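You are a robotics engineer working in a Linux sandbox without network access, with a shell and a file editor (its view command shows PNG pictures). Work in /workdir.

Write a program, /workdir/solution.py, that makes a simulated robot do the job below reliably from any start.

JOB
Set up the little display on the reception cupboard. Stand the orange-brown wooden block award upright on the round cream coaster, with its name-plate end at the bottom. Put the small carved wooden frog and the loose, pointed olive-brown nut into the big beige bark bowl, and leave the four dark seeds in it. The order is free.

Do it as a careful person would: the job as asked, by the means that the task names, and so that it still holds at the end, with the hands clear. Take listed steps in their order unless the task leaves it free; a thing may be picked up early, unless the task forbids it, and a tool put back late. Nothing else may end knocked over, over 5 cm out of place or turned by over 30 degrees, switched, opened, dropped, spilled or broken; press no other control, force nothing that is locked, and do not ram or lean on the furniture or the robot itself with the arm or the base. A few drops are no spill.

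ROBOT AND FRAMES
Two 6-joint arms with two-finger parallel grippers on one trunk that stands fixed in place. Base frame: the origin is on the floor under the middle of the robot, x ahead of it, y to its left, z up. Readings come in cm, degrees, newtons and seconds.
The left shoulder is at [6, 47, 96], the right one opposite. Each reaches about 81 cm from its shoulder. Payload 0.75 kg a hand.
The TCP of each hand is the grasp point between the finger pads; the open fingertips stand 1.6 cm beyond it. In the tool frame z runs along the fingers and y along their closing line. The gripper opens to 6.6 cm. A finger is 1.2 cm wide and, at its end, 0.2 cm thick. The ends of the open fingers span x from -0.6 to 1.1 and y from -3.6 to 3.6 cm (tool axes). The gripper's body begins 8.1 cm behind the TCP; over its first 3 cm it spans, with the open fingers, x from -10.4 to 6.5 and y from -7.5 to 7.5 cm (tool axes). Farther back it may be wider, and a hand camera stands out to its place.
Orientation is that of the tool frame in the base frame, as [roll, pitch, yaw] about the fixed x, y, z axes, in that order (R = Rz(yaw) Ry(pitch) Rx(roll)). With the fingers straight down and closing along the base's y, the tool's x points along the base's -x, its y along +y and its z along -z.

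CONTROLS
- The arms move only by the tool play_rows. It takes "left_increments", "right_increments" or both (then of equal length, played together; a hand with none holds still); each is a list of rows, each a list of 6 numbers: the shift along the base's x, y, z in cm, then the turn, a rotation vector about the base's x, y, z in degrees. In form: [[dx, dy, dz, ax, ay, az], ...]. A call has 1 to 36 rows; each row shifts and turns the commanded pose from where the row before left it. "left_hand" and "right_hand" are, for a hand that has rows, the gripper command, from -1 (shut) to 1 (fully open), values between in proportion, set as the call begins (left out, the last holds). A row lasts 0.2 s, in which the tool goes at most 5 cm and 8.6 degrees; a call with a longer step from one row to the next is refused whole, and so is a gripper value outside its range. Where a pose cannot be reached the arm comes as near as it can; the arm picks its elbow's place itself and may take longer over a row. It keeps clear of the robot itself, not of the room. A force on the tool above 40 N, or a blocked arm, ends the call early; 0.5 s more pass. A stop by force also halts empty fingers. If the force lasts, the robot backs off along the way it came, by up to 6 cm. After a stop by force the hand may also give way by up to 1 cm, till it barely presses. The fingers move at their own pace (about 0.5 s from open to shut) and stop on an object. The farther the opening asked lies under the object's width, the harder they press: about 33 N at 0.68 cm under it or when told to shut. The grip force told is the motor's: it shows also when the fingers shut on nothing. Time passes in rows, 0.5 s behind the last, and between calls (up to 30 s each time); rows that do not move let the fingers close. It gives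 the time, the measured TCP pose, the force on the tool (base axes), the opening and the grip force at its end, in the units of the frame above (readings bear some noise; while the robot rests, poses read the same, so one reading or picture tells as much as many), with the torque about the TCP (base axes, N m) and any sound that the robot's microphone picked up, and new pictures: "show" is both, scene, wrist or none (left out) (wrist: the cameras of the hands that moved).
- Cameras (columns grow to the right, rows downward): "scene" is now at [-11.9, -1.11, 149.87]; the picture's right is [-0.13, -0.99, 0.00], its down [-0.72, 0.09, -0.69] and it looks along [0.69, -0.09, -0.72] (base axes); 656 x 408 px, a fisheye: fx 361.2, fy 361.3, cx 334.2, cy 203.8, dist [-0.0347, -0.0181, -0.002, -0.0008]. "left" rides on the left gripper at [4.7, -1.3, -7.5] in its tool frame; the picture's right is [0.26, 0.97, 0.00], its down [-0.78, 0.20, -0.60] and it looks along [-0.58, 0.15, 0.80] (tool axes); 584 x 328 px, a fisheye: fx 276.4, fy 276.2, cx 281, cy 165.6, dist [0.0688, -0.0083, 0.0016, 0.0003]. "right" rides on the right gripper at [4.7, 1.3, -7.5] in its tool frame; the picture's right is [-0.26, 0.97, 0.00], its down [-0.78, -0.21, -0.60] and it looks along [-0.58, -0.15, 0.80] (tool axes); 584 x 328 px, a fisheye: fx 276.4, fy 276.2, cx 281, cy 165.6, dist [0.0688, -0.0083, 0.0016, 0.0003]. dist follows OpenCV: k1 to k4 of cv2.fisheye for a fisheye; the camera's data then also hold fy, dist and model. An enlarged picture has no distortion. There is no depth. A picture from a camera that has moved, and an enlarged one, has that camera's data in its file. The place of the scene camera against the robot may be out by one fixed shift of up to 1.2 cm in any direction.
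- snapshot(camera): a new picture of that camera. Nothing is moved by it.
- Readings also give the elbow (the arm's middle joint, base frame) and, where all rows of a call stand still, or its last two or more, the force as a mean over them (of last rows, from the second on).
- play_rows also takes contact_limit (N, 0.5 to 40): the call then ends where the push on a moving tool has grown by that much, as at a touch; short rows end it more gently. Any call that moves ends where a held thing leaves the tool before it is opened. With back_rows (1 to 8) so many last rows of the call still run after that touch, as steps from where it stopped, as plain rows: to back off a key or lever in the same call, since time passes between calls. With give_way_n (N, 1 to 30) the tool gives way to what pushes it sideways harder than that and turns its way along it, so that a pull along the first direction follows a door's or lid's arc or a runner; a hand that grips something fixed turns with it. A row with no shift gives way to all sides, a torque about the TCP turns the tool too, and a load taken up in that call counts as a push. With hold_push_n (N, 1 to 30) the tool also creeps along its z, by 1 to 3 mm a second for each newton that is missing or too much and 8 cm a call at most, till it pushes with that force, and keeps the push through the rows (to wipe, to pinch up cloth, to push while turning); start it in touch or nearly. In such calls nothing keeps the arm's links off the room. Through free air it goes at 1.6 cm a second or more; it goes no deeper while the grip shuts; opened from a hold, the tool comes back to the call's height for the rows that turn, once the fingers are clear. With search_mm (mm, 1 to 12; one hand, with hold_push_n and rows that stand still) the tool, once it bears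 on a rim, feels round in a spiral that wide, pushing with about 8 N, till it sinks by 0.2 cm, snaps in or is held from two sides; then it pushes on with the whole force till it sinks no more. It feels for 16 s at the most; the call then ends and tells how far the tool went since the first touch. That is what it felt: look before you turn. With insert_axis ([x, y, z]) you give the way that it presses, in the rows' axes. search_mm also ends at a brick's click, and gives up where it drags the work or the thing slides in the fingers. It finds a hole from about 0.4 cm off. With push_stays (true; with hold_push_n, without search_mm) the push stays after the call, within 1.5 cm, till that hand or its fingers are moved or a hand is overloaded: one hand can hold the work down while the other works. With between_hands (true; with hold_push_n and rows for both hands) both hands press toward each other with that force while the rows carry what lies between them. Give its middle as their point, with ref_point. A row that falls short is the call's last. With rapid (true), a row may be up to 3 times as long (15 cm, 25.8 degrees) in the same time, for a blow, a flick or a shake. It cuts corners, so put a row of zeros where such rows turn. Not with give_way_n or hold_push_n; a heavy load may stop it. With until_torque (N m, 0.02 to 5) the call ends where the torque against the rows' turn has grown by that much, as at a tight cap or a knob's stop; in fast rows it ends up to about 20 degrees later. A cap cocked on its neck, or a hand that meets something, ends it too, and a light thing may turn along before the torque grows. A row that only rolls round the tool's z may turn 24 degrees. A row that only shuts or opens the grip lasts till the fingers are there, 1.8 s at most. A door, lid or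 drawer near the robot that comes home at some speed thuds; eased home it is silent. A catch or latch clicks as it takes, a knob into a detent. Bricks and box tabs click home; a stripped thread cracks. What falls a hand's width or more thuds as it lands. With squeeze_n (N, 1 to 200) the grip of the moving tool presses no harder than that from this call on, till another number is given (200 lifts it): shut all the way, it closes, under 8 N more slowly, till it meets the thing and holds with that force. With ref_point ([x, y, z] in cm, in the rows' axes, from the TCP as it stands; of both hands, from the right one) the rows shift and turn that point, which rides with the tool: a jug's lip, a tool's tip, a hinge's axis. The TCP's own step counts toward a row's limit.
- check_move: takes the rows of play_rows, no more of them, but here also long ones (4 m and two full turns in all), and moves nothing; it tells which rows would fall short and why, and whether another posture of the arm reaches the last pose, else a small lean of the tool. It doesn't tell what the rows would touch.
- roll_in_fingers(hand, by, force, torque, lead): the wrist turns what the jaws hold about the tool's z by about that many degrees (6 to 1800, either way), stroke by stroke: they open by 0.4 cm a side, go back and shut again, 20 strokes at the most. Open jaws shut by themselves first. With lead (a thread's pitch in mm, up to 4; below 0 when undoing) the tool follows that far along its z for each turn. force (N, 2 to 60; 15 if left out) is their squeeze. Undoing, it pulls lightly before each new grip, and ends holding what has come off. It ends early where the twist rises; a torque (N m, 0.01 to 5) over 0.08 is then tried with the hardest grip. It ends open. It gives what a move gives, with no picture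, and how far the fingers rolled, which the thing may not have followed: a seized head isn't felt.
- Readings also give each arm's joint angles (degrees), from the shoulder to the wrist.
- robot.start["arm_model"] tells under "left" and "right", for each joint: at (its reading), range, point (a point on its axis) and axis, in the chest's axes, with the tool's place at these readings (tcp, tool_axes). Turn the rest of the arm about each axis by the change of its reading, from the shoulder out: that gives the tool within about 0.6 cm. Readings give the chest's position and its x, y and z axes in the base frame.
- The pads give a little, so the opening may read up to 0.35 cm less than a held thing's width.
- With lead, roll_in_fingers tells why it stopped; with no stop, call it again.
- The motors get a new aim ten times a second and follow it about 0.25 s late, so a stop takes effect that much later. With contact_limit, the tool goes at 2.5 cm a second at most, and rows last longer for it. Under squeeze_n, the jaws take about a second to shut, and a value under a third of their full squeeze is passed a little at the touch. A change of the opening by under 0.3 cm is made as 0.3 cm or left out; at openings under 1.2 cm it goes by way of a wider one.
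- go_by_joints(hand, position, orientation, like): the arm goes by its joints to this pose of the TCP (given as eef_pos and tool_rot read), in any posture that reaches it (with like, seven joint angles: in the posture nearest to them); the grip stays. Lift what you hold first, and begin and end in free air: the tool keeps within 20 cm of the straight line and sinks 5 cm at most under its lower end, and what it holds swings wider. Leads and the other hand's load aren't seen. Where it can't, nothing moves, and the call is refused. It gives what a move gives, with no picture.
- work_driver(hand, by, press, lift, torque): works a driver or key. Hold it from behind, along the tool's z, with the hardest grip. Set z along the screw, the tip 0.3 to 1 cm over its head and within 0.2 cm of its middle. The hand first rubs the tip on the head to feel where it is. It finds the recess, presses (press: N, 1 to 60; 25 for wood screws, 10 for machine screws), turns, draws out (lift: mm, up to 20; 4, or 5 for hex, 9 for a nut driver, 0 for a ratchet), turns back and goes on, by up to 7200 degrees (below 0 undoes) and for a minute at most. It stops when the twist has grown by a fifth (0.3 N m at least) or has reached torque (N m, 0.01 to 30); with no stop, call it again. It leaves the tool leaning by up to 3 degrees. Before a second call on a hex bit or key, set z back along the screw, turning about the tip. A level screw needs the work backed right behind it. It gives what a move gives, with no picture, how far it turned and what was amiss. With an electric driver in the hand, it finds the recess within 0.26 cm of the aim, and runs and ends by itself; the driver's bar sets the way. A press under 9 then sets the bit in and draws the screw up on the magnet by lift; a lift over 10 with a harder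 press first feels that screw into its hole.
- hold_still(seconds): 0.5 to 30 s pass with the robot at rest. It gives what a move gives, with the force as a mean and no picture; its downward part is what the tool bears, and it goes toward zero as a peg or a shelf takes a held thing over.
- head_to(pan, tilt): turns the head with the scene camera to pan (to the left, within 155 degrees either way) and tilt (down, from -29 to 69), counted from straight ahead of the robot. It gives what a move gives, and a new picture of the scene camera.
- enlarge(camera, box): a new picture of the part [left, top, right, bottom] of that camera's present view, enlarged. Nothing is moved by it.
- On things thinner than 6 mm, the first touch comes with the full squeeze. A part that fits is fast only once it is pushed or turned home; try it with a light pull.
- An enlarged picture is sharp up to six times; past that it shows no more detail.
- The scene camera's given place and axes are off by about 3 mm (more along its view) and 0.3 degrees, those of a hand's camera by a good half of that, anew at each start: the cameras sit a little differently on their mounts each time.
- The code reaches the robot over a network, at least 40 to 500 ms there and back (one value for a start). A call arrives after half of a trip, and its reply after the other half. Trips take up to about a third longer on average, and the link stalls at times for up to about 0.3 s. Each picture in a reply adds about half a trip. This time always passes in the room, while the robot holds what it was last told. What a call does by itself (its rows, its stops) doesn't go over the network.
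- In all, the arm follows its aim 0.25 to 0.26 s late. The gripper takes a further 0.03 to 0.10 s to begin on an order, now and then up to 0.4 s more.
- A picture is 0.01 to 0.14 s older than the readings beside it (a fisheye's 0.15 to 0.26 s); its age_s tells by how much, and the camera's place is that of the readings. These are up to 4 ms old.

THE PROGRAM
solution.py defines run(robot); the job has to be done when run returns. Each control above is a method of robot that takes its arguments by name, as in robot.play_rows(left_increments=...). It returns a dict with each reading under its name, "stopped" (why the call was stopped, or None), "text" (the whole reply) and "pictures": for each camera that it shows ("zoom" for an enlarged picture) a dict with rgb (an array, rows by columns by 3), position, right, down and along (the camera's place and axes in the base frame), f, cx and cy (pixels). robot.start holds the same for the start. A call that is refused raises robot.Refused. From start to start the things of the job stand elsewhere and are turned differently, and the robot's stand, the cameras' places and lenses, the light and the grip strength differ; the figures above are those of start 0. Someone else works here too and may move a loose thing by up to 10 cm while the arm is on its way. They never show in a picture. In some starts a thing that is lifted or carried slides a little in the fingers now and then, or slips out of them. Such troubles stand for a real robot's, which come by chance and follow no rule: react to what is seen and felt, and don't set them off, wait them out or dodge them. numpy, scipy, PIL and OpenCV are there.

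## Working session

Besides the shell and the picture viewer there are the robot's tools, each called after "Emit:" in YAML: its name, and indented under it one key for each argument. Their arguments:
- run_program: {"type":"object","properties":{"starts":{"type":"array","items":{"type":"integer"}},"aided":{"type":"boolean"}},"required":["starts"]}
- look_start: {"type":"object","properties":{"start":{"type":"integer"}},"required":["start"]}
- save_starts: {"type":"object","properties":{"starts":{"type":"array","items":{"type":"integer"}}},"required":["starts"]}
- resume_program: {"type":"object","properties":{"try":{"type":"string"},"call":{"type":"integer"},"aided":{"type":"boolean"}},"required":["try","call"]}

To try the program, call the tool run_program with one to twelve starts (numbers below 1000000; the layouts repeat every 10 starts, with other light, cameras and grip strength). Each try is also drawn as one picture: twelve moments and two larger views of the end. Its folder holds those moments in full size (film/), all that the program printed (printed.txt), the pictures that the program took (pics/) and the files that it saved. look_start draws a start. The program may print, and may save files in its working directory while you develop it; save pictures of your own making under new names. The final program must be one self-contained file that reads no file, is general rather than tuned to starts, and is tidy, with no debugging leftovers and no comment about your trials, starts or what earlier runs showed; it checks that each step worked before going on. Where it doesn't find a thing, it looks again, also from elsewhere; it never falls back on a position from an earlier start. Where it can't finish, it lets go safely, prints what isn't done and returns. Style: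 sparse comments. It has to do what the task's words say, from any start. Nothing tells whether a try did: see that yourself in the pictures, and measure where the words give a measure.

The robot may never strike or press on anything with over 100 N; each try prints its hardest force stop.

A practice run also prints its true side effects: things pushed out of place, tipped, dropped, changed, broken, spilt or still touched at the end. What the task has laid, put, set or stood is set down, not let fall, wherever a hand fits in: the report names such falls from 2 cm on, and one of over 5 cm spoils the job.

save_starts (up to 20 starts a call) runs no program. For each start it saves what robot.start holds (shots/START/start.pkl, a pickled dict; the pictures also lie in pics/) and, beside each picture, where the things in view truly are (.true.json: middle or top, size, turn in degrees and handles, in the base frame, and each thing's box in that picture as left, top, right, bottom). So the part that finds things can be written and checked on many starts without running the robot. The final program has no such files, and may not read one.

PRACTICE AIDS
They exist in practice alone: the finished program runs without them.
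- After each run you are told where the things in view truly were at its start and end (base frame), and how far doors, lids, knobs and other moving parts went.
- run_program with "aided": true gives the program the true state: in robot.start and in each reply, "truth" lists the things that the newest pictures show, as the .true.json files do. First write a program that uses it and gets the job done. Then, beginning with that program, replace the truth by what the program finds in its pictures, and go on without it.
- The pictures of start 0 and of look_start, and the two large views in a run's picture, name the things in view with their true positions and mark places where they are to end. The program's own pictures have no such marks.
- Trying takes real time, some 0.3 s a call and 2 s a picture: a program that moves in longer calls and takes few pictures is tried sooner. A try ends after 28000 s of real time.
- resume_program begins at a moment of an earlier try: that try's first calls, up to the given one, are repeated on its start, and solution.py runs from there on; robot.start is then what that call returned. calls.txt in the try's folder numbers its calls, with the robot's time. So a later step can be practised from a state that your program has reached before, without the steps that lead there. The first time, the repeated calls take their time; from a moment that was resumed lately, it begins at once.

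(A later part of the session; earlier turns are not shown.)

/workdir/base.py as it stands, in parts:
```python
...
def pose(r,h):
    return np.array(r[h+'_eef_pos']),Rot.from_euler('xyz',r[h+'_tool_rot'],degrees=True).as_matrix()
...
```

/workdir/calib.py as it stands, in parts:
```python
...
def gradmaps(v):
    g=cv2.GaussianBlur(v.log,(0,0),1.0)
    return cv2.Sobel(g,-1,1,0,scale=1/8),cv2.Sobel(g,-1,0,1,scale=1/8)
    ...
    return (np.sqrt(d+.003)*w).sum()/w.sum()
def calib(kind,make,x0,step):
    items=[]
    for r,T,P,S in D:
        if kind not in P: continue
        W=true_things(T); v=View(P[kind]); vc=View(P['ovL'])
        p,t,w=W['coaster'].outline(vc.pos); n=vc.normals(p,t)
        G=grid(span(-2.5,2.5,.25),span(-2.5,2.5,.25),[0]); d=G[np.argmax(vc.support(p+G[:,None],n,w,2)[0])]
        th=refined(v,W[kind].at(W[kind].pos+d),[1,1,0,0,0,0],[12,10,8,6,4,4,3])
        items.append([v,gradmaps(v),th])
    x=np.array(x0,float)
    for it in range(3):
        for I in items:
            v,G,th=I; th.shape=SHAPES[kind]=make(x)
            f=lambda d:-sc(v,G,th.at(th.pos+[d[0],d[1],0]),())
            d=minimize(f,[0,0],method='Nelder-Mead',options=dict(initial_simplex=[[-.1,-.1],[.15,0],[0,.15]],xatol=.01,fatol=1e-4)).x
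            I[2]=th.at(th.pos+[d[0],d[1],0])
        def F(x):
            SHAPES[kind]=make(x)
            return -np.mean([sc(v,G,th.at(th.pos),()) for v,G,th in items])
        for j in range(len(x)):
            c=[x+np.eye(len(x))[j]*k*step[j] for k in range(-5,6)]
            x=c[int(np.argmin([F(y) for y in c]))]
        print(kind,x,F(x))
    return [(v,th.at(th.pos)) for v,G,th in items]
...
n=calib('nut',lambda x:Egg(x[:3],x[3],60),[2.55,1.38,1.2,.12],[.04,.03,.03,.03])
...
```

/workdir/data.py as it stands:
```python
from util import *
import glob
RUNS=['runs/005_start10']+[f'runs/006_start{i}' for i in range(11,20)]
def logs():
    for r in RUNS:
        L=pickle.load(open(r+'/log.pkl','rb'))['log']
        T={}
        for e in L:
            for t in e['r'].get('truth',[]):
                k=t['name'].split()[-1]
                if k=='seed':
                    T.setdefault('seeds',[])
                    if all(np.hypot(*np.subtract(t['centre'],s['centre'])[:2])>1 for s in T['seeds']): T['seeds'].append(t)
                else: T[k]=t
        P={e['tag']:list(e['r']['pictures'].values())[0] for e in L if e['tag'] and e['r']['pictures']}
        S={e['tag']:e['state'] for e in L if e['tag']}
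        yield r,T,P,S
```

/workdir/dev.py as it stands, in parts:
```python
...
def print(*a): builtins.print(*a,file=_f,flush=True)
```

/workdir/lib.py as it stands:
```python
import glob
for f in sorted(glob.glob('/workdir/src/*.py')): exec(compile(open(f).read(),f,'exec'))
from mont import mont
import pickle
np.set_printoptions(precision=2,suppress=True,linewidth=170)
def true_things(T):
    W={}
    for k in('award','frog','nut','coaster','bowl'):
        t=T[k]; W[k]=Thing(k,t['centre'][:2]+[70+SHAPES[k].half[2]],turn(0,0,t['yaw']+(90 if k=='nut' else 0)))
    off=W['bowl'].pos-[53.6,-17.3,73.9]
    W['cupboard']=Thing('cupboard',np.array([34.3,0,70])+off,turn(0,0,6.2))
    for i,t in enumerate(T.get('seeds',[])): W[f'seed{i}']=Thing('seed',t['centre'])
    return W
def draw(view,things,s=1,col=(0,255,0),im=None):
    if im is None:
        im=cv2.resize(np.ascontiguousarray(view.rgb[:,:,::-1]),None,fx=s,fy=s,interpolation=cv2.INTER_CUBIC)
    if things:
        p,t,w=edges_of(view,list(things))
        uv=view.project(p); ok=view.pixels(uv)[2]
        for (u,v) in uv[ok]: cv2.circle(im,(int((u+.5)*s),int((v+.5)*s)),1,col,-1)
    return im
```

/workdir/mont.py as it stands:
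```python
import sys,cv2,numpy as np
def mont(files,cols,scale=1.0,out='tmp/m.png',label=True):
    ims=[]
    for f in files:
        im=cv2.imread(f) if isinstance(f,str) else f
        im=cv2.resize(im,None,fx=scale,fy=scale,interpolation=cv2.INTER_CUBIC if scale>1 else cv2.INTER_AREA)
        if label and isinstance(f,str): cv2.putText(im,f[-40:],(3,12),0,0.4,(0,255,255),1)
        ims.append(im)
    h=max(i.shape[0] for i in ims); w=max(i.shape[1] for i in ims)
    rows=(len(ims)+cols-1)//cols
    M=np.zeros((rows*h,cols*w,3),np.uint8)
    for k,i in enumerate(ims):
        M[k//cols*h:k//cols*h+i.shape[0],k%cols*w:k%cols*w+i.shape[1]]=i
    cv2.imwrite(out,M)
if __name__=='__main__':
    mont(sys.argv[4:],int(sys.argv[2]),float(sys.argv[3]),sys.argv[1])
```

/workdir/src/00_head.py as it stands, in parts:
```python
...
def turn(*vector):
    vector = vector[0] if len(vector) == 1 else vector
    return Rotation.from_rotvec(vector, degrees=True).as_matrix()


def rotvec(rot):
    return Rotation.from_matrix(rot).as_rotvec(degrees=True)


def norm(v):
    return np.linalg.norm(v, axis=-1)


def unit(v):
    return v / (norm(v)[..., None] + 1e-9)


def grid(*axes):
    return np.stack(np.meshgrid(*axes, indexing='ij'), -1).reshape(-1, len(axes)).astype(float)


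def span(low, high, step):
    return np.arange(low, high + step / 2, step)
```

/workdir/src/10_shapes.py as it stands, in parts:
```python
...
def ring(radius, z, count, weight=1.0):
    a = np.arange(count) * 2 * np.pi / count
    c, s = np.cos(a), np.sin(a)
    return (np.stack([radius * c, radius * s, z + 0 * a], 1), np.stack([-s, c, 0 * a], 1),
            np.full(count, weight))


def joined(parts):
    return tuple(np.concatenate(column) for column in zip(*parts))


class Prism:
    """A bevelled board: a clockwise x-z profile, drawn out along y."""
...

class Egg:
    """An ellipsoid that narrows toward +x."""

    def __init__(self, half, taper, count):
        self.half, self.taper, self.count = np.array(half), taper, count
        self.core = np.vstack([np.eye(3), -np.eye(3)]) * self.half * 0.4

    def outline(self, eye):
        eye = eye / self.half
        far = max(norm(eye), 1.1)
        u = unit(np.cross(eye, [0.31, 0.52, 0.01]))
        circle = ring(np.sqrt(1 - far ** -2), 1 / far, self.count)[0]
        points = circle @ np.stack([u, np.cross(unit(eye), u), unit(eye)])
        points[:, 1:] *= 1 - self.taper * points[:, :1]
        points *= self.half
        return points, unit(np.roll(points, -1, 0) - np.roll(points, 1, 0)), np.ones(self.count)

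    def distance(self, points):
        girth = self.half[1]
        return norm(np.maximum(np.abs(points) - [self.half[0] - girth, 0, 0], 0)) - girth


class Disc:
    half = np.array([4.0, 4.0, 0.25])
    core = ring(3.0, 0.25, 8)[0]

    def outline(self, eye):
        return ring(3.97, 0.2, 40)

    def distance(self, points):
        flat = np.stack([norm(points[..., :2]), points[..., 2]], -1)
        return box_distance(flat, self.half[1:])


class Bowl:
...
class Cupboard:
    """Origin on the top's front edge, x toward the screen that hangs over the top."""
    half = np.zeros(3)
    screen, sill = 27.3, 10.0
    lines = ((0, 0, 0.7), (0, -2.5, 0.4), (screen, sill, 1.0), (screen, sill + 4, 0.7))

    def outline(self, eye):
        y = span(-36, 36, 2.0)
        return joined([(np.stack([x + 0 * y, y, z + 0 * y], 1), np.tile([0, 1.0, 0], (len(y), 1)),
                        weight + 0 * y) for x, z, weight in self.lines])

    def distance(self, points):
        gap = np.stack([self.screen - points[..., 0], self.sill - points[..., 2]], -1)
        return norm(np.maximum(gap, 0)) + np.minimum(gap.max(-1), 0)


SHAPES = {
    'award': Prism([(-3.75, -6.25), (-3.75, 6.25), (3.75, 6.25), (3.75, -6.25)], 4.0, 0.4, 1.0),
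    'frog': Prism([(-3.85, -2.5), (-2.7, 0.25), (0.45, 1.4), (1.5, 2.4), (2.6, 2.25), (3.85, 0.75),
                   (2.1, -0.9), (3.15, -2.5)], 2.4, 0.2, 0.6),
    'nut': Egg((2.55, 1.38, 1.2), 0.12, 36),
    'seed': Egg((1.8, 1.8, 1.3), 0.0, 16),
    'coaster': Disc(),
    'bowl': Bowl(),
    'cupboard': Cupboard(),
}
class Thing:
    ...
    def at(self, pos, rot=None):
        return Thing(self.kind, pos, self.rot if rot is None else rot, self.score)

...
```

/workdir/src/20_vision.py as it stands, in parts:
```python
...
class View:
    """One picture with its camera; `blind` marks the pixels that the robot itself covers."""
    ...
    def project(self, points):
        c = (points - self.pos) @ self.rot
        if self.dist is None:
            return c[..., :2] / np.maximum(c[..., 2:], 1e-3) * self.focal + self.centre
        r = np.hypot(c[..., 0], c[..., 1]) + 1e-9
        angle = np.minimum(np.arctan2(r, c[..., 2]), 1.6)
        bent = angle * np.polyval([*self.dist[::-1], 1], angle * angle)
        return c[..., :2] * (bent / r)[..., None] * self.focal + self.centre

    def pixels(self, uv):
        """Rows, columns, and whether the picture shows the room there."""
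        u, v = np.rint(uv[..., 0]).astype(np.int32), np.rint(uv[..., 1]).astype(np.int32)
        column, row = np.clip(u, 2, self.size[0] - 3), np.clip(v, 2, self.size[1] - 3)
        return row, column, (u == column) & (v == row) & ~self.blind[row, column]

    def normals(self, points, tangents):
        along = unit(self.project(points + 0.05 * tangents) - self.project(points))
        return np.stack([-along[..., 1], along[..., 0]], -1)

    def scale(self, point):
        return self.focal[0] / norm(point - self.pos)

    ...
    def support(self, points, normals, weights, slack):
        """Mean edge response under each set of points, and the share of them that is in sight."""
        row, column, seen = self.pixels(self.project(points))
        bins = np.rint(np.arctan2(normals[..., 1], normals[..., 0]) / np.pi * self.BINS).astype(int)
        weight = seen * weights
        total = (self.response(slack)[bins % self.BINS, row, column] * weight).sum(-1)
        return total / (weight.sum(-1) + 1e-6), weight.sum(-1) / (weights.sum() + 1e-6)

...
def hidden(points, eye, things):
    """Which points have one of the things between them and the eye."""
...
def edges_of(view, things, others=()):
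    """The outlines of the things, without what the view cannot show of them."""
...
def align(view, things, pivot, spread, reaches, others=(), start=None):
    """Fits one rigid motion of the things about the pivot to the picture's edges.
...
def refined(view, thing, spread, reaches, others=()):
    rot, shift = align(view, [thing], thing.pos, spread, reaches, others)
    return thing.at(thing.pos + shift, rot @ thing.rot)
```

View /workdir/tmp/a.png

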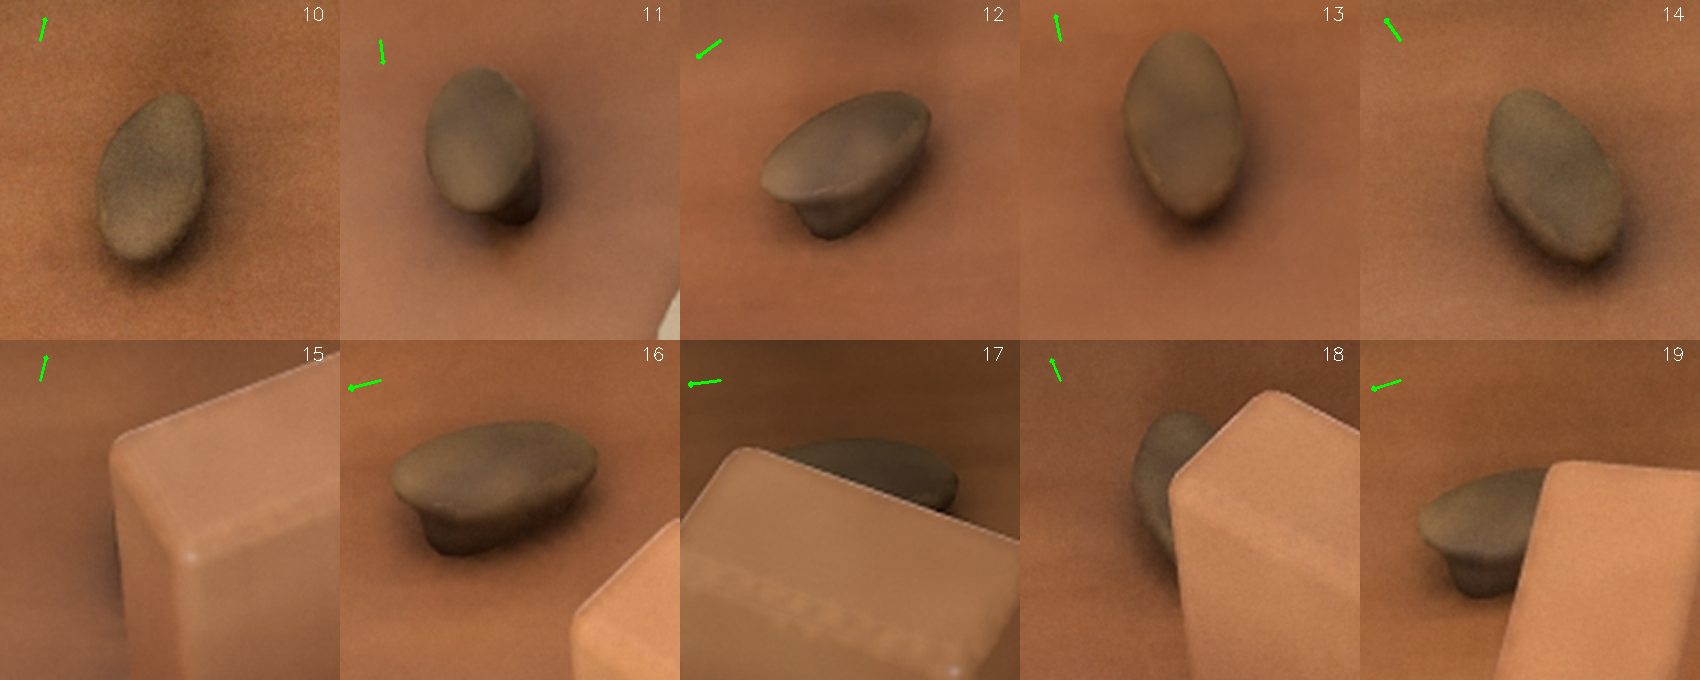

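```bash
cd /workdir; python3 - <<'E'
import re
s=open('src/10_shapes.py').read()
a=s.index('class Egg:'); b=s.index('class Disc:')
s=s[:a]+'''class Lump:
    """A union of ellipsoids, each given by its centre and half axes, longest along x."""

    def __init__(self, half, lobes, count):
        self.half, self.lobes, self.count = np.array(half), np.array(lobes, float), count
        self.core = np.vstack([c + s * 0.4 * np.diag(h) for c, h in self.lobes[:1] for s in (1, -1)])

    def outline(self, eye):
        parts = []
        for i, (centre, half) in enumerate(self.lobes):
            toward = (eye - centre) / half
            far = max(norm(toward), 1.1)
            u = unit(np.cross(toward, [0.31, 0.52, 0.01]))
            frame = np.stack([u, np.cross(unit(toward), u), unit(toward)]) * half
            points, tangents, weights = ring(np.sqrt(1 - far ** -2), 1 / far, self.count // (1 + i))
            points, keep = points @ frame + centre, weights > 0
            for c, h in np.delete(self.lobes, i, 0):
                keep &= norm(np.cross((points - c) / h, unit((eye - points) / h))) > 1
            parts.append((points[keep], unit(tangents @ frame)[keep], weights[keep]))
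        return joined(parts)

    def distance(self, points):
        girth = self.half[1]
        return norm(np.maximum(np.abs(points) - [self.half[0] - girth, 0, 0], 0)) - girth


'''+s[b:]
a=s.index("SHAPES = {"); b=s.index("    'coaster': Disc")
s=s[:a]+'''SHAPES = {
    'award': Prism([(-3.7, -6.25), (-3.7, 6.25), (3.7, 6.25), (3.7, -6.25)], 3.95, 0.4, 1.0),
    'frog': Prism([(-3.8, -2.5), (-2.75, 0.3), (0.5, 1.5), (1.45, 2.5), (2.65, 2.3), (3.8, 0.95),
                   (2.2, -0.6), (3.15, -2.5)], 2.45, 0.2, 0.6),
    'nut': Lump((2.55, 1.4, 1.2), [((0, 0, 0.65), (2.55, 1.3, 0.55)), ((0.3, 0.2, -0.3), (1.7, 1.0, 0.9))], 36),
    'seed': Lump((1.9, 1.9, 1.3), [((0, 0, 0), (1.8, 1.8, 1.3))], 16),
'''+s[b:]
open('src/10_shapes.py','w').write(s)
E
cat > calib2.py <<'E'
exec(open('calib.py').read().split('def calib')[0])
items=[]
for r,T,P,S in D:
    W=true_things(T); vc=View(P['ovL'])
    p,t,w=W['coaster'].outline(vc.pos); n=vc.normals(p,t)
    G=grid(span(-2.5,2.5,.25),span(-2.5,2.5,.25),[0]); d=G[np.argmax(vc.support(p+G[:,None],n,w,2)[0])]
    d=refined(vc,W['coaster'].at(W['coaster'].pos+d),[1,1,0,0,0,0],[4,3,3]).pos-W['coaster'].pos
    if r[-1] in '012346':
        v=View(P['nut']); items.append([v,gradmaps(v),W['nut'].at(W['nut'].pos+d)])
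def make(x): return Lump((2.55,1.4,1.2),x.reshape(-1,2,3),120)
x=np.array([0,0,.65,2.55,1.3,.55, 0,0,0,1.9,1.1,.9, 1.1,.5,-.6,.7,.7,.6])
def sc2(v,G,th):
    p,t,w=th.outline(v.pos); uv=v.project(p).astype(np.float32); n=v.normals(p,t)
    gx,gy=(cv2.remap(g,uv[None,:,0],uv[None,:,1],cv2.INTER_CUBIC)[0] for g in G)
    d=gx*n[:,:1]+gy*n[:,1:]; d=np.abs(d[:,0]-d[:,1])+0.3*norm(d)
    return np.mean(np.sqrt(d+.003))
for it in range(5):
    def F(x):
        SHAPES['nut']=make(x)
        return -np.mean([sc2(v,G,th.at(th.pos)) for v,G,th in items])
    for j in range(len(x)):
        c=[x+np.eye(len(x))[j]*k*.04 for k in range(-4,5)]
        c=[y for y in c if y.reshape(-1,2,3)[:,1].min()>.3]
        x=c[int(np.argmin([F(y) for y in c]))]
    print(x,F(x))
    if it>0:
      for I in items:
        v,G,th=I; g=grid(span(-.06,.06,.03),span(-.06,.06,.03),[0])
        I[2]=th.at(th.pos+g[np.argmax([sc2(v,G,th.at(th.pos+d)) for d in g])])
SHAPES['nut'].count=50
ims=[];w=80
for v,G,th in items:
    u=v.project(th.pos).astype(int)
    ims.append(draw(v,[th.at(th.pos)],2)[2*(u[1]-w):2*(u[1]+w),2*(u[0]-w):2*(u[0]+w)])
mont(ims,6,1,'tmp/a.png')
E
python3 calib2.py
```

```text
[ 0.   -0.08  0.61  2.55  1.3   0.39 -0.16  0.16 -0.16  2.06  1.26  1.06  1.26  0.66 -0.68  0.86  0.58  0.72] -0.1874489462537818
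[ 0.04 -0.08  0.57  2.51  1.3   0.31 -0.16  0.16 -0.16  2.06  1.3   1.18  1.22  0.62 -0.72  0.86  0.58  0.76] -0.19008519791775824
[ 0.08 -0.08  0.53  2.43  1.3   0.31 -0.16  0.16 -0.16  2.06  1.3   1.34  1.14  0.54 -0.76  0.86  0.62  0.76] -0.19831925706754627
[ 0.12 -0.08  0.53  2.39  1.3   0.31 -0.2   0.16 -0.16  2.06  1.3   1.34  1.1   0.5  -0.8   0.86  0.58  0.8 ] -0.20459453977170095
[ 0.12 -0.08  0.53  2.35  1.3   0.35 -0.2   0.16 -0.16  2.06  1.3   1.34  1.1   0.5  -0.8   0.86  0.58  0.8 ] -0.2064275676727282
```

View /workdir/tmp/a.png

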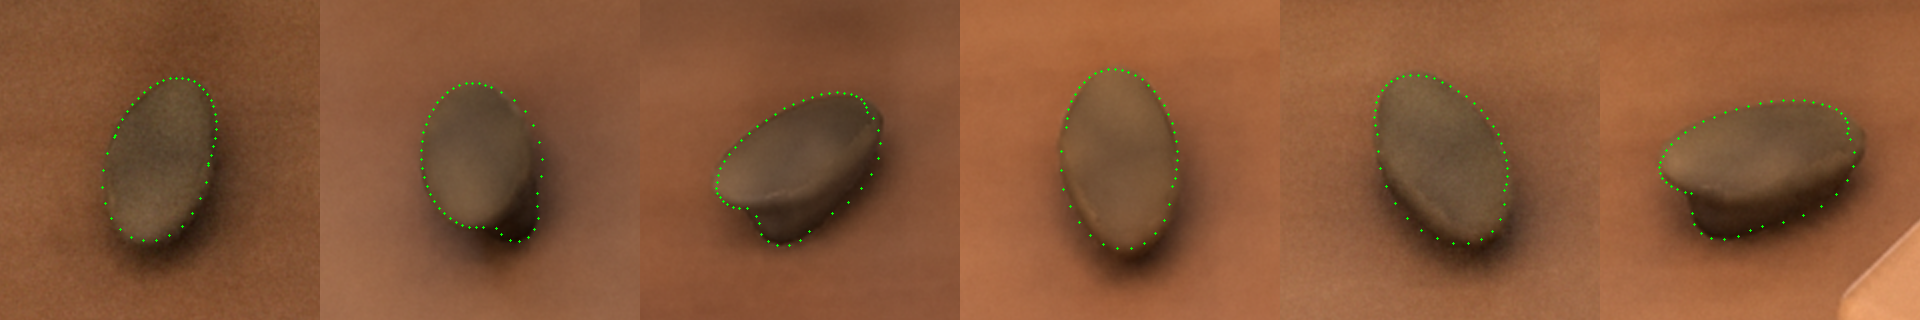

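```bash
cd /workdir; python3 - <<'E'
s=open('src/10_shapes.py').read()
a=s.index("    'nut': Lump"); b=s.index("    'seed'")
s=s[:a]+'''    'nut': Lump((2.55, 1.4, 1.2), [((0.05, -0.08, 0.55), (2.5, 1.3, 0.38)),
                                   ((-0.2, 0.14, -0.1), (2.1, 1.27, 1.2)),
                                   ((1.1, 0.5, -0.7), (0.85, 0.6, 0.7))], 44),
'''+s[b:]
s=s.replace("[*self.dist","[*self.dist").replace("self.count // (1 + i))","self.count - i * self.count // 4)")
s=s.replace("lines = ((0, 0, 0.7), (0, -2.5, 0.4), (screen, sill, 1.0), (screen, sill + 4, 0.7))","lines = ((0, 0, 1.0), (screen, sill, 1.0), (screen, sill + 4.3, 0.7))")
open('src/10_shapes.py','w').write(s)
E
cat >> src/20_vision.py <<'E'
def finger_points(width):
    """Corners of the two fingers, in the tool frame."""
    section = ((1.6, 0.6, 0, 0.2), (-3.5, 2.1, 0.3, 2.5), (-5.2, 2.9, 0.5, 2.8), (-7.0, 2.2, 0.7, 2.8))
    return np.array([[[(sx * x, side * (width / 2 + y), z) for sx, y in
                       ((-1, inner), (1, inner), (1, outer), (-1, outer))]
                      for z, x, inner, outer in section] for side in (-1, 1)])


def mask_fingers(view, pos, rot, width):
    mask = np.zeros(view.blind.shape, np.uint8)
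    for finger in finger_points(width):
        for near, far in zip(finger, finger[1:]):
            for a, b in itertools.pairwise(np.linspace(0, 1, 4)):
                corners = np.vstack([near + (far - near) * a, near + (far - near) * b])
                uv = view.project(corners @ rot.T + pos)
                cv2.fillConvexPoly(mask, cv2.convexHull(uv.astype(np.int32)), 1)
    view.blind = cv2.dilate(mask, np.ones((15, 15), np.uint8)) > 0


E
cat > t1.py <<'E'
from lib import *
from data import logs
from base import pose
stat={}
ims=[]
for r,T,P,S in logs():
    W=true_things(T); line=r[-2:]
    for k,h in(('award','left'),('nut','left'),('coaster','left'),('frog','right'),('bowl','right')):
        if 'hand_'+k not in P: continue
        v=View(P['hand_'+k]); p,R=pose(S['hand_'+k],h); mask_fingers(v,p,R,6.6)
        pts,t,w=edges_of(v,list(W.values())); ok=v.pixels(v.project(pts))[2]; pts,t,w=pts[ok],t[ok],w[ok]; n=v.normals(pts,t)
        G=grid(*[span(-6,6,1)]*3); Rs=Rotation.from_rotvec(G,degrees=True).as_matrix()
        s=v.support((pts-p)@Rs.transpose(0,2,1)+p,n,w,4)[0]; i=np.argmax(s)
        rot,sh=align(v,list(W.values()),p,[.7]*3+[4]*3,[12,10,8,6,5,4,3,3],start=(Rs[i],np.zeros(3)))
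        M=[t.at(rot@(t.pos-p)+p+sh,rot@t.rot) for t in W.values()]
        pts,t,w=edges_of(v,M); s2=v.support(pts,v.normals(pts,t),w,2)[0]
        line+=' |%s%s%s %.2f'%(k[0],np.round(-sh,1),np.round(-rotvec(rot),1),s2)
        if r[-1] in '35' and k!='nut': 
            im=draw(v,M); im[v.blind]=im[v.blind]*.6+(60,0,0); ims.append(im)
        views=[(v,M,'hand')]
        if k=='award':
            for kk in('ovL','ovR'):
                v=View(P[kk]); pts,t,w=edges_of(v,list(W.values()));n=v.normals(pts,t)
                G=grid(span(-2.5,2.5,.25),span(-2.5,2.5,.25),[0]); d=G[np.argmax(v.support(pts+G[:,None],n,w,2)[0])]
                views.append((v,[t.at(t.pos+d) for t in W.values()],'scene'))
        for v,M,nm in views:
            def col(q):
                a,b,ok=v.pixels(v.project(q)); L=v.log[a,b][ok]; return np.stack([L[:,0]-L[:,1],L[:,1]-L[:,2],L.mean(1)],1)
            c=[m for m in M if m.kind=='cupboard'][0]
            q=grid(span(2,26,2),span(-30,40,2),[0])@c.rot.T+c.pos; q=q[~hidden(q,v.pos,[m for m in M if m.kind!='cupboard'])]
            tb=col(q)
            if len(tb)<10: continue
            ref=np.median(tb,0); stat.setdefault((nm,'tableabs'),[]).append(ref[None]); stat.setdefault((nm,'table'),[]).append(tb-ref)
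            if nm=='hand':
                L=v.log[v.blind][::200]; stat.setdefault((nm,'finger'),[]).append(np.stack([L[:,0]-L[:,1],L[:,1]-L[:,2],L.mean(1)],1)-ref)
            for m in M:
                if m.kind=='cupboard': continue
                q=m.shape.core@m.rot.T+m.pos; q=q[~hidden(q,v.pos,[o for o in M if o is not m and o.kind not in('cupboard','coaster')])]
                stat.setdefault((nm,m.kind),[]).append(col(q)-ref)
    print(line.replace('  ',' ').replace('  ',' '))
for k in sorted(stat):
    a=np.vstack(stat[k]); print(k,*np.percentile(a,[5,50,95],axis=0).T)
mont(ims,4,.85,'tmp/a.png')
E
python3 t1.py
```

```text
10 |a[ 0.2 0.3 -0. ][0.1 0.4 0.1] 0.68 |n[ 0.2 0.2 -0. ][ 0.3 0.7 -0.3] 0.65 |c[0.1 0.2 0. ][0. 0.9 0.1] 0.69 |f[-0.2 -0.3 0.1][ 0.2 1.1 -3.9] 0.63 |b[ 0.2 -0.5 0.1][ 0.9 2.5 -3.2] 0.71
11 |a[0.3 0.5 0.3][ 1.8 1.4 -0.7] 0.71 |n[-0.1 0.3 -0.1][-0. 1.2 0.8] 0.70 |c[-0.2 -0.3 0.1][1.4 1.4 1.4] 0.71 |f[0.1 0.6 0.4][-1.3 -1.1 3.2] 0.63 |b[-0.2 0.8 0.2][-0.9 -2.6 3.4] 0.72
12 |a[0.7 0.5 0.2][-3. 5.2 5.1] 0.73 |n[ 0.1 0.3 -0.1][-4.3 2.5 5.3] 0.67 |c[-0.1 -0. -0. ][-3.5 2.4 6.2] 0.79 |f[0.3 0.5 0.2][-1.8 -0.9 4.2] 0.63 |b[0.4 0.9 0.1][-1.8 -1.5 4.5] 0.80
13 |a[-0.3 -0. 0.2][ 0.8 -1.7 -1. ] 0.71 |n[-0.4 -0.2 0.2][ 1.1 -1.5 -2.3] 0.61 |c[-0.1 0.1 0.3][ 1.6 -0.9 -1.9] 0.83 |f[0.1 0.1 0.4][ 2.5 -1.2 -3.1] 0.61 |b[ 0.3 -0.1 0.6][ 3. -0.7 -3. ] 0.68
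14 |a[0.2 0.6 0.1][-1.3 1.5 2.6] 0.62 |n[ 0.1 0.6 -0.2][-1.5 0.6 2.6] 0.62 |c[-0. 0.5 0.1][-1.2 0.8 2.7] 0.78 |f[0.1 0.3 0.2][ 0.1 1.6 -0.3] 0.49 |b[ 0. 0.2 -0.1][ 0.1 0.4 -0.1] 0.68
15 |a[-0.2 -0.3 0.3][-1.5 -0.9 0.6] 0.66 |n[-0. -0.1 0.3][-1.4 -1.9 0.1] 0.67 |c[-0. -0.1 0. ][-1.4 -1.5 -0.1] 0.84 |f[-0.1 0.1 -0. ][-0.7 1.3 -3.7] 0.61 |b[ 0.2 0.3 -0.1][ 0.4 2.4 -2.9] 0.70
16 |a[-0.4 -0.7 0.1][ 1. -3.8 -3. ] 0.66 |n[-0. 0.1 0.2][ 0.1 -2.4 -6.1] 0.53 |c[-0. -0.4 0.1][ 1.9 -3. -3.2] 0.72 |f[-0. -0.2 0.1][ 0.7 2.2 -2.5] 0.52 |b[-0.1 -0.2 -0. ][ 0.9 2. -3. ] 0.70
17 |a[ 0.4 0.2 -0.1][ 0.4 0.7 -0.1] 0.69 |n[ 0.5 0.3 -0.2][-0.2 0.5 0.9] 0.69 |c[ 0.1 0.3 -0.2][-0.6 0.8 0.7] 0.69 |f[ 0.2 -0.2 0.2][1. 0.2 1. ] 0.67 |b[ 0.6 -0.3 0.4][0.1 0.1 0.7] 0.81
18 |a[-0.2 -0.5 0.5][-1.7 -0.2 1. ] 0.69 |n[-0.4 -0.1 0.5][-2.2 -1.6 1. ] 0.65 |c[-0.4 -0.3 0.5][-2.3 -1. 1.3] 0.71 |f[ 0.2 0.2 -0. ][-0.4 -0.5 1.9] 0.62 |b[0.5 0.5 0.1][-0.6 -0.5 1.6] 0.81
19 |a[0.1 0.1 0.2][-2.3 0.4 2.8] 0.68 |n[0.3 1. 0.4][-3. -0.7 3.2] 0.70 |c[-0.2 -0. 0.3][-3. -0.6 4.3] 0.66 |f[0.2 0.2 0.4][-0.6 -0.5 3.7] 0.63 |b[-0.1 0.4 0.4][-1.2 -2.2 3.6] 0.76
('hand', 'award') [-0.13  0.02  0.16] [-0.09  0.04  0.16] [-0.64 -0.02  0.39]
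('hand', 'bowl') [-0.28 -0.22 -0.14] [-0.25 -0.17 -0.09] [-0.04  0.36  0.54]
('hand', 'coaster') [-0.32 -0.26 -0.12] [-0.21 -0.17 -0.1 ] [0.23 0.39 0.48]
('hand', 'finger') [-0.45 -0.38 -0.13] [-0.61 -0.44 -0.15] [-1.08 -0.57  0.34]
('hand', 'frog') [-0.09 -0.02  0.12] [-0.08 -0.01  0.1 ] [-0.45  0.03  0.24]
('hand', 'nut') [-0.16 -0.14 -0.11] [-0.12 -0.09 -0.03] [-0.39 -0.2  -0.08]
('hand', 'seed') [-0.2  -0.12 -0.04] [-0.33 -0.26 -0.18] [-1.05 -0.77 -0.03]
('hand', 'table') [-0.08  0.    0.04] [-0.12  0.    0.05] [-0.29  0.    0.25]
('hand', 'tableabs') [0.33 0.4  0.44] [0.32 0.38 0.45] [4.73 4.88 5.04]
('scene', 'award') [-0.1  -0.04  0.06] [-0.07  0.01  0.09] [-0.21  0.24  0.52]
('scene', 'bowl') [-0.26 -0.23 -0.18] [-0.22 -0.16 -0.09] [0.21 0.43 0.6 ]
('scene', 'coaster') [-0.29 -0.28 -0.27] [-0.18 -0.15 -0.13] [0.39 0.47 0.54]
('scene', 'frog') [-0.07 -0.01  0.11] [-0.06  0.01  0.14] [-0.35  0.17  0.34]
('scene', 'nut') [-0.18 -0.17 -0.15] [-0.09 -0.06 -0.02] [-0.34 -0.24 -0.1 ]
('scene', 'seed') [-0.22 -0.17 -0.11] [-0.34 -0.28 -0.22] [-0.73 -0.57 -0.43]
('scene', 'table') [-0.07  0.    0.03] [-0.09  0.    0.07] [-0.28  0.    0.28]
('scene', 'tableabs') [0.4  0.42 0.46] [0.32 0.37 0.42] [4.47 4.55 4.63]
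```

View /workdir/tmp/a.png

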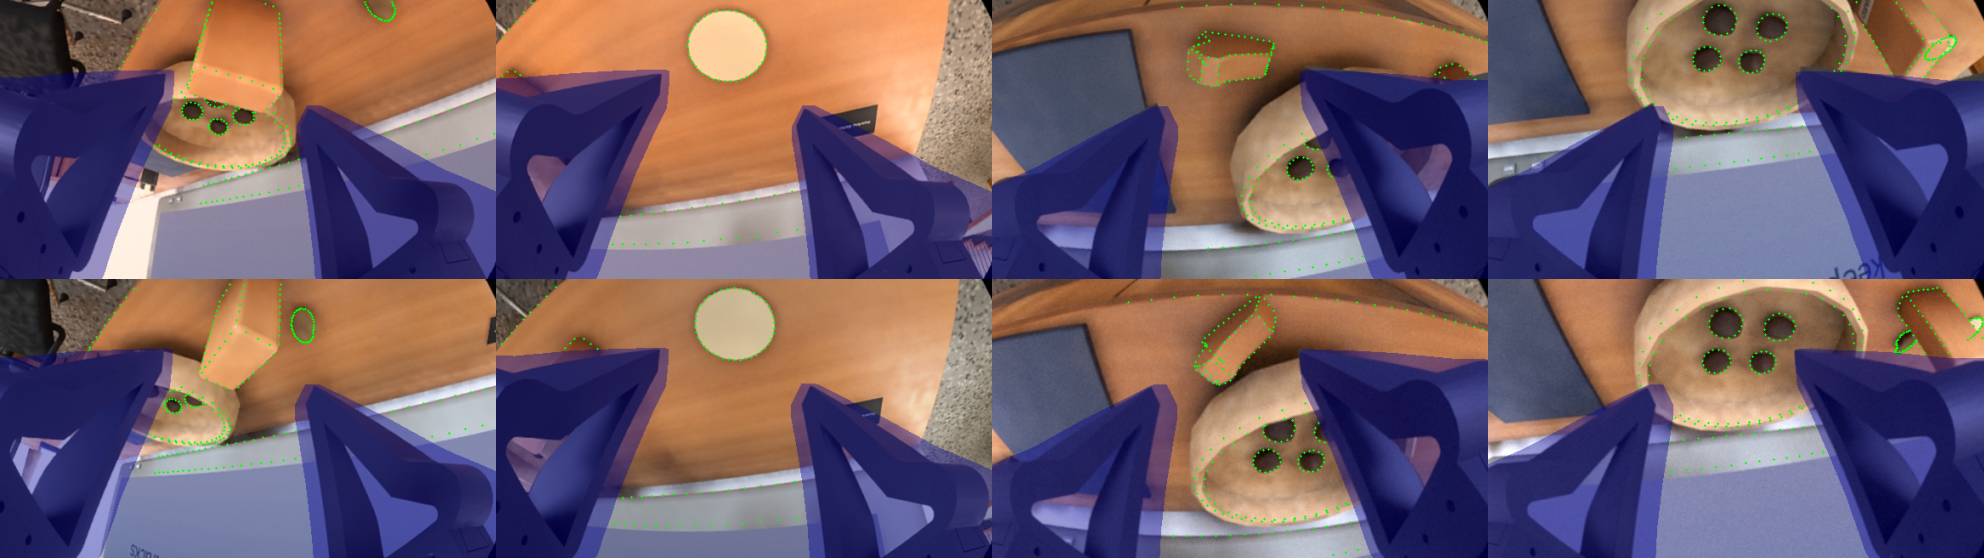

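```bash
cd /workdir; cat > src/30_find.py <<'E'
# ---------------------------------------------------------------- finding things

# Red over green, green over blue and brightness (logarithms, against the cupboard's top), with spreads.
COLOURS = {
    'award': ((0.0, 0.02, 0.0), (0.14, 0.15, 1.0)),
    'frog': ((0.0, 0.02, 0.0), (0.13, 0.14, 0.8)),
    'nut': ((-0.165, -0.08, -0.25), (0.07, 0.11, 0.4)),
    'seed': ((-0.15, -0.28, -0.75), (0.14, 0.14, 0.45)),
    'coaster': ((-0.28, -0.16, 0.42), (0.09, 0.10, 0.4)),
    'bowl': ((-0.23, -0.16, 0.35), (0.11, 0.13, 0.6)),
}
RESTS = {
    'award': [np.eye(3)],
    'frog': [np.eye(3)],
    'nut': [np.eye(3)],
}
FALLEN = {
    'award': [turn(90, 0, 0), turn(0, 90, 0)],
    'frog': [turn(90, 0, 0), turn(-90, 0, 0), turn(0, -152.4, 0), turn(0, 100.7, 0)],
    'nut': [turn(180, 0, 0)],
}
YAWS = {'award': span(0, 172, 7.5), 'frog': span(0, 350, 10), 'nut': span(0, 340, 20)}
GOOD = {'award': 0.42, 'frog': 0.42, 'nut': 0.4, 'seed': 0.45, 'coaster': 0.5, 'bowl': 0.4}
FLAT = (1, 1, 0, 0, 0, 12)


def top_points(cupboard, step, near=1.0, far=36.0):
    """A grid on the cupboard's top, by depth from its front edge."""
    return grid(span(near, far, step), span(-48, 48, step), [0]) @ cupboard.rot.T + cupboard.pos


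def take_colours(view, world):
    """Sets the picture's colours against those of the bare top."""
    log = view.log
    colours = np.stack([log[..., 0] - log[..., 1], log[..., 1] - log[..., 2], log.mean(2)], -1)
    points = top_points(world['cupboard'], 1.5, 2, 27)
    points = points[~hidden(points, view.pos, [t for k, t in world.items() if k != 'cupboard'])]
    row, column, seen = view.pixels(view.project(points))
    samples = colours[row, column][seen]
    wood = samples[(samples[:, 0] > 0.28) & (samples[:, 1] > 0.2)]
    if len(wood) < 25:
        wood = colours[(colours[..., 0] > 0.33) & (colours[..., 1] > 0.25)]
    view.colours = colours - (np.median(wood, 0) if len(wood) else [0.41, 0.37, np.median(log)])


def colour_match(view, kind, points):
    row, column, seen = view.pixels(view.project(points))
    mean, spread = COLOURS[kind]
    match = 1 / (1 + (((view.colours[row, column] - mean) / spread) ** 2).sum(-1) ** 3)
    return (match * seen).sum(-1) / (seen.sum(-1) + 1e-6)


def rate(view, thing, others):
    """How well the picture bears the thing out (0 to 1), and the share of its outline in sight."""
    points, tangents, weights = edges_of(view, [thing], others)
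    if len(points) < 4:
        return 0.0, 0.0
    score, share = view.support(points, view.normals(points, tangents), weights,
                                0.15 * view.scale(thing.pos))
    share *= weights.sum() / thing.outline(view.pos)[2].sum()
    core = thing.shape.core @ thing.rot.T + thing.pos
    core = core[~hidden(core, view.pos, [t for t in others if t.kind != 'coaster'])]
    return score * np.sqrt(colour_match(view, thing.kind, core)), share


def reaches_for(view, thing, first=0.6):
    """Search widths in pixels that narrow down from `first` cm."""
    return [max(3, round(first * view.scale(thing.pos) * k)) for k in (1, 0.8, 0.6, 0.45, 0.3, 0.3)]


def rest_height(kind, rot):
    shape = SHAPES[kind]
    if kind == 'frog':
        return shape.bevel - (shape.points @ rot[2]).min()
    return np.abs(rot[2]) @ shape.half


def find(view, kind, places, rots, others, step=0.6):
    """The best fit of a thing resting at one of the places in one of the orientations, or None."""
    shape = SHAPES[kind]
    lifted = places + UP * shape.half.min()
    keep = view.pixels(view.project(lifted))[2]
    for other in others:
        if other.kind not in ('cupboard', 'coaster') and kind != 'coaster':
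            keep &= other.distance(lifted) > 0.5 * shape.half[1]
    places = places[keep]
    if kind in ('nut', 'seed'):
        places = places[colour_match(view, kind, (places + UP * 1.5)[:, None]) > 0.3]
    if kind in ('nut', 'seed', 'frog'):
        places = places[~hidden(places + UP * 2, view.pos, [t for t in others if t.kind != 'coaster'])]
    tiles = np.floor(places[:, :2] / min(16, norm(places - view.pos).min(initial=99) / 3)) @ [1000, 1]
    guesses = []
    for tile in np.unique(tiles):
        here = places[tiles == tile]
        middle = here.mean(0)
        slack = 0.7 * step * view.scale(middle)
        for rot in rots:
            thing = Thing(kind, middle + UP * rest_height(kind, rot), rot)
            points, tangents, weights = (a[::1 + (kind in ('award', 'frog'))] for a in thing.outline(view.pos))
            offsets = (here - middle)[:, None]
            score, share = view.support(points + offsets, view.normals(points, tangents), weights, slack)
            score *= np.minimum(share / 0.7, 1)
            best = np.argsort(-score)[:12]
            score = score[best] * np.sqrt(colour_match(view, kind, shape.core @ rot.T + thing.pos + offsets[best]))
            guesses.append(Thing(kind, thing.pos + offsets[best[np.argmax(score)], 0], rot, score.max()))
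    fits = []
    for guess in sorted(guesses, key=lambda t: -t.score)[:8]:
        fit = refined(view, guess, FLAT, reaches_for(view, guess), others)
        score, share = rate(view, fit, others)
        fit.score = score * min(share / 0.6, 1)
        fits.append(fit)
    return max(fits, key=lambda t: t.score, default=None)


def find_cupboard(views):
    poses = grid(span(20, 55, 0.4), span(-24, 24, 0.75))
    guesses = [Thing('cupboard', (x, 0, TOP), turn(0, 0, yaw)) for x, yaw in poses]
    local, tangents, weights = SHAPES['cupboard'].outline(None)
    points = local @ np.array([t.rot.T for t in guesses]) + np.array([t.pos for t in guesses])[:, None]
    score = sum(v.support(points, v.normals(points, np.array([t.rot[:, 1] for t in guesses])[:, None]),
                          weights, 2)[0] for v in views) / len(views)
    best = guesses[np.argmax(score)]
    fits = [refined(v, best, (1, 0, 0, 0, 0, 2), (4, 3, 3)) for v in views]
    return Thing('cupboard', np.mean([t.pos for t in fits], 0), turn(0, 0, np.mean([t.yaw for t in fits])),
                 score.max())


def rotations(kind, rests):
    return [turn(0, 0, yaw) @ rest for rest in rests for yaw in YAWS.get(kind, [0])]


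def bowl_floor(bowl, step):
    offsets = grid(span(-11, 11, step), span(-11, 11, step), [Bowl.floor - Bowl.half[2]])
    return bowl.pos + offsets[norm(offsets[:, :2]) < 10.6]


def best_of(views, kind, places, rots, others, step=0.6):
    fits = [find(v, kind, places, rots, others, step) for v in views]
    return max((t for t in fits if t and t.score > GOOD[kind]), key=lambda t: t.score, default=None)


def find_on_top(views, kind, world):
    others = [t for k, t in world.items() if k != kind]
    places = top_points(world['cupboard'], 0.6)
    if 'bowl' in world and kind != 'bowl':
        places = places[norm((places - world['bowl'].pos)[:, :2]) > 12]
    fit = best_of(views, kind, places, rotations(kind, [np.eye(3)]), others)
    if kind in FALLEN and (fit is None or fit.score < GOOD[kind] + 0.12):
        fallen = best_of(views, kind, places, rotations(kind, FALLEN[kind]), others)
        if fallen and (fit is None or fallen.score > fit.score + 0.03):
            fit = fallen
    return fit


def find_seeds(views, world):
    seeds = {}
    rest = [t for t in world.values() if t.kind != 'seed']
    while len(seeds) < 4:
        seed = best_of(views, 'seed', bowl_floor(world['bowl'], 0.6), [np.eye(3)], rest + [*seeds.values()])
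        if seed is None:
            break
        seeds[f'seed {len(seeds)}'] = seed
    return seeds


E
python3 - <<'E'
s=open('src/30_find.py').read()
a=s.index('RESTS = {'); b=s.index('FALLEN = {')
open('src/30_find.py','w').write(s[:a]+s[b:])
E
cat > t2.py <<'E'
from lib import *
from data import logs
import time
for k in GOOD: GOOD[k]=0.1
for r,T,P,S in logs():
    W=true_things(T); t0=time.process_time()
    V=[View(P['ovL']),View(P['ovR'])]
    w={'cupboard':find_cupboard(V)}
    for v in V: take_colours(v,w)
    line=r[-2:]+' cup %.2f %.1f'%(w['cupboard'].score,w['cupboard'].yaw)
    for k in('bowl','award','coaster','frog','nut'):
        f=find_on_top(V,k,w)
        if f is None: line+=' |'+k[:3]+' none'; continue
        w[k]=f
        line+=' |%s %.2f %s %.0f'%(k[:3],f.score,np.round((f.pos-W[k].pos)[:2],1),(f.yaw-W[k].yaw+90)%(180 if k=='award' else 360)-90 if k in YAWS else 0)
        if k in YAWS:
            o=[t for kk,t in w.items() if kk!=k]; pl=top_points(w['cupboard'],.6); pl=pl[(norm((pl-f.pos)[:,:2])>7)&(norm((pl-w['bowl'].pos)[:,:2])>12)]
            g=best_of(V,k,pl,rotations(k,[np.eye(3)]+FALLEN[k]),o)
            line+=' (%.2f)'%(g.score if g else 0)
    line+=' seeds '+' '.join('%.2f'%t.score for t in find_seeds(V,w).values())
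    print(line.replace('  ',' '),'%.0fs'%(time.process_time()-t0))
E
python3 t2.py
```

```text
10 cup 0.87 6.3 |bow 0.68 [-0.  0.6] 0 |awa 0.75 [-0.4 0.5] -2 (0.46) |coa 0.96 [-0.4 0.4] 0 |fro 0.69 [-0.2 0.6] -1 (0.22) |nut 0.63 [-0.3 0.5] 5 (0.25) seeds 0.93 0.77 0.69 0.82 8s
11 cup 0.93 5.9 |bow 0.75 [1.3 0.8] 0 |awa 0.80 [0.8 0.9] -0 (0.50) |coa 0.98 [0.9 0.9] 0 |fro 0.74 [0.6 0.9] -1 (0.44) |nut 0.79 [0.8 0.7] 3 (0.24) seeds 0.94 0.89 0.86 0.84 8s
12 cup 0.94 6.2 |bow 0.80 [1. 0.1] 0 |awa 0.86 [0.6 0.1] -0 (0.59) |coa 0.98 [0.5 0.1] 0 |fro 0.71 [0.6 0.3] -0 (0.45) |nut 0.83 [0.5 0.2] 164 (0.25) seeds 0.96 0.88 0.90 0.78 9s
13 cup 0.88 6.0 |bow 0.70 [ 0.8 -0. ] 0 |awa 0.77 [1.1 0.2] -0 (0.43) |coa 0.98 [1.1 0.2] 0 |fro 0.70 [0.9 0. ] -1 (0.49) |nut 0.77 [ 1.2 -0. ] 13 (0.22) seeds 0.96 0.90 0.88 0.72 9s
14 cup 0.89 5.8 |bow 0.75 [-0.3 -0.6] 0 |awa 0.75 [-0.6 -0.6] -4 (0.46) |coa 0.97 [-0.3 -0.6] 0 |fro 0.68 [-0.7 -0.3] -1 (0.31) |nut 0.72 [-0.2 -0.6] 1 (0.22) seeds 0.94 0.86 0.84 0.84 9s
15 cup 0.89 6.1 |bow 0.69 [ 0.5 -0.1] 0 |awa 0.82 [-0.2 0. ] -3 (0.55) |coa 0.96 [-0.2 -0.1] 0 |fro 0.79 [0.1 0.1] 2 (0.45) |nut 0.16 [18.8 2.3] -70 (0.15) seeds 0.90 0.86 0.88 0.88 9s
16 cup 0.89 6.0 |bow 0.70 [1.6 0.3] 0 |awa 0.70 [1. 0.4] -2 (0.57) |coa 0.98 [1. 0.4] 0 |fro 0.71 [0.9 0.4] 0 (0.53) |nut 0.80 [0.7 0.2] -12 (0.20) seeds 0.94 0.83 0.83 0.87 9s
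17 cup 0.94 6.0 |bow 0.82 [ 1.1 -0.1] 0 |awa 0.83 [ 0.4 -0.2] 4 (0.50) |coa 0.96 [ 0.6 -0. ] 0 |fro 0.63 [ 0.5 -0.1] 3 (0.38) |nut 0.42 [ 0.7 -0.2] 161 (0.16) seeds 0.93 0.86 0.86 0.88 9s
18 cup 0.90 6.0 |bow 0.73 [0.6 0.1] 0 |awa 0.71 [0.3 0.1] -6 (0.47) |coa 0.97 [0.4 0. ] 0 |fro 0.71 [0.4 0.4] 2 (0.40) |nut 0.44 [0.5 0.5] -21 (0.23) seeds 0.90 0.76 0.83 0.79 9s
19 cup 0.86 4.9 |bow 0.67 [-0.2 0.5] 0 |awa 0.78 [-0.5 0.4] 0 (0.49) |coa 0.96 [-0.3 0.5] 0 |fro 0.69 [-0.8 0.7] -1 (0.30) |nut 0.57 [-0.4 0.5] 3 (0.19) seeds 0.90 0.83 0.78 0.78 9s
```

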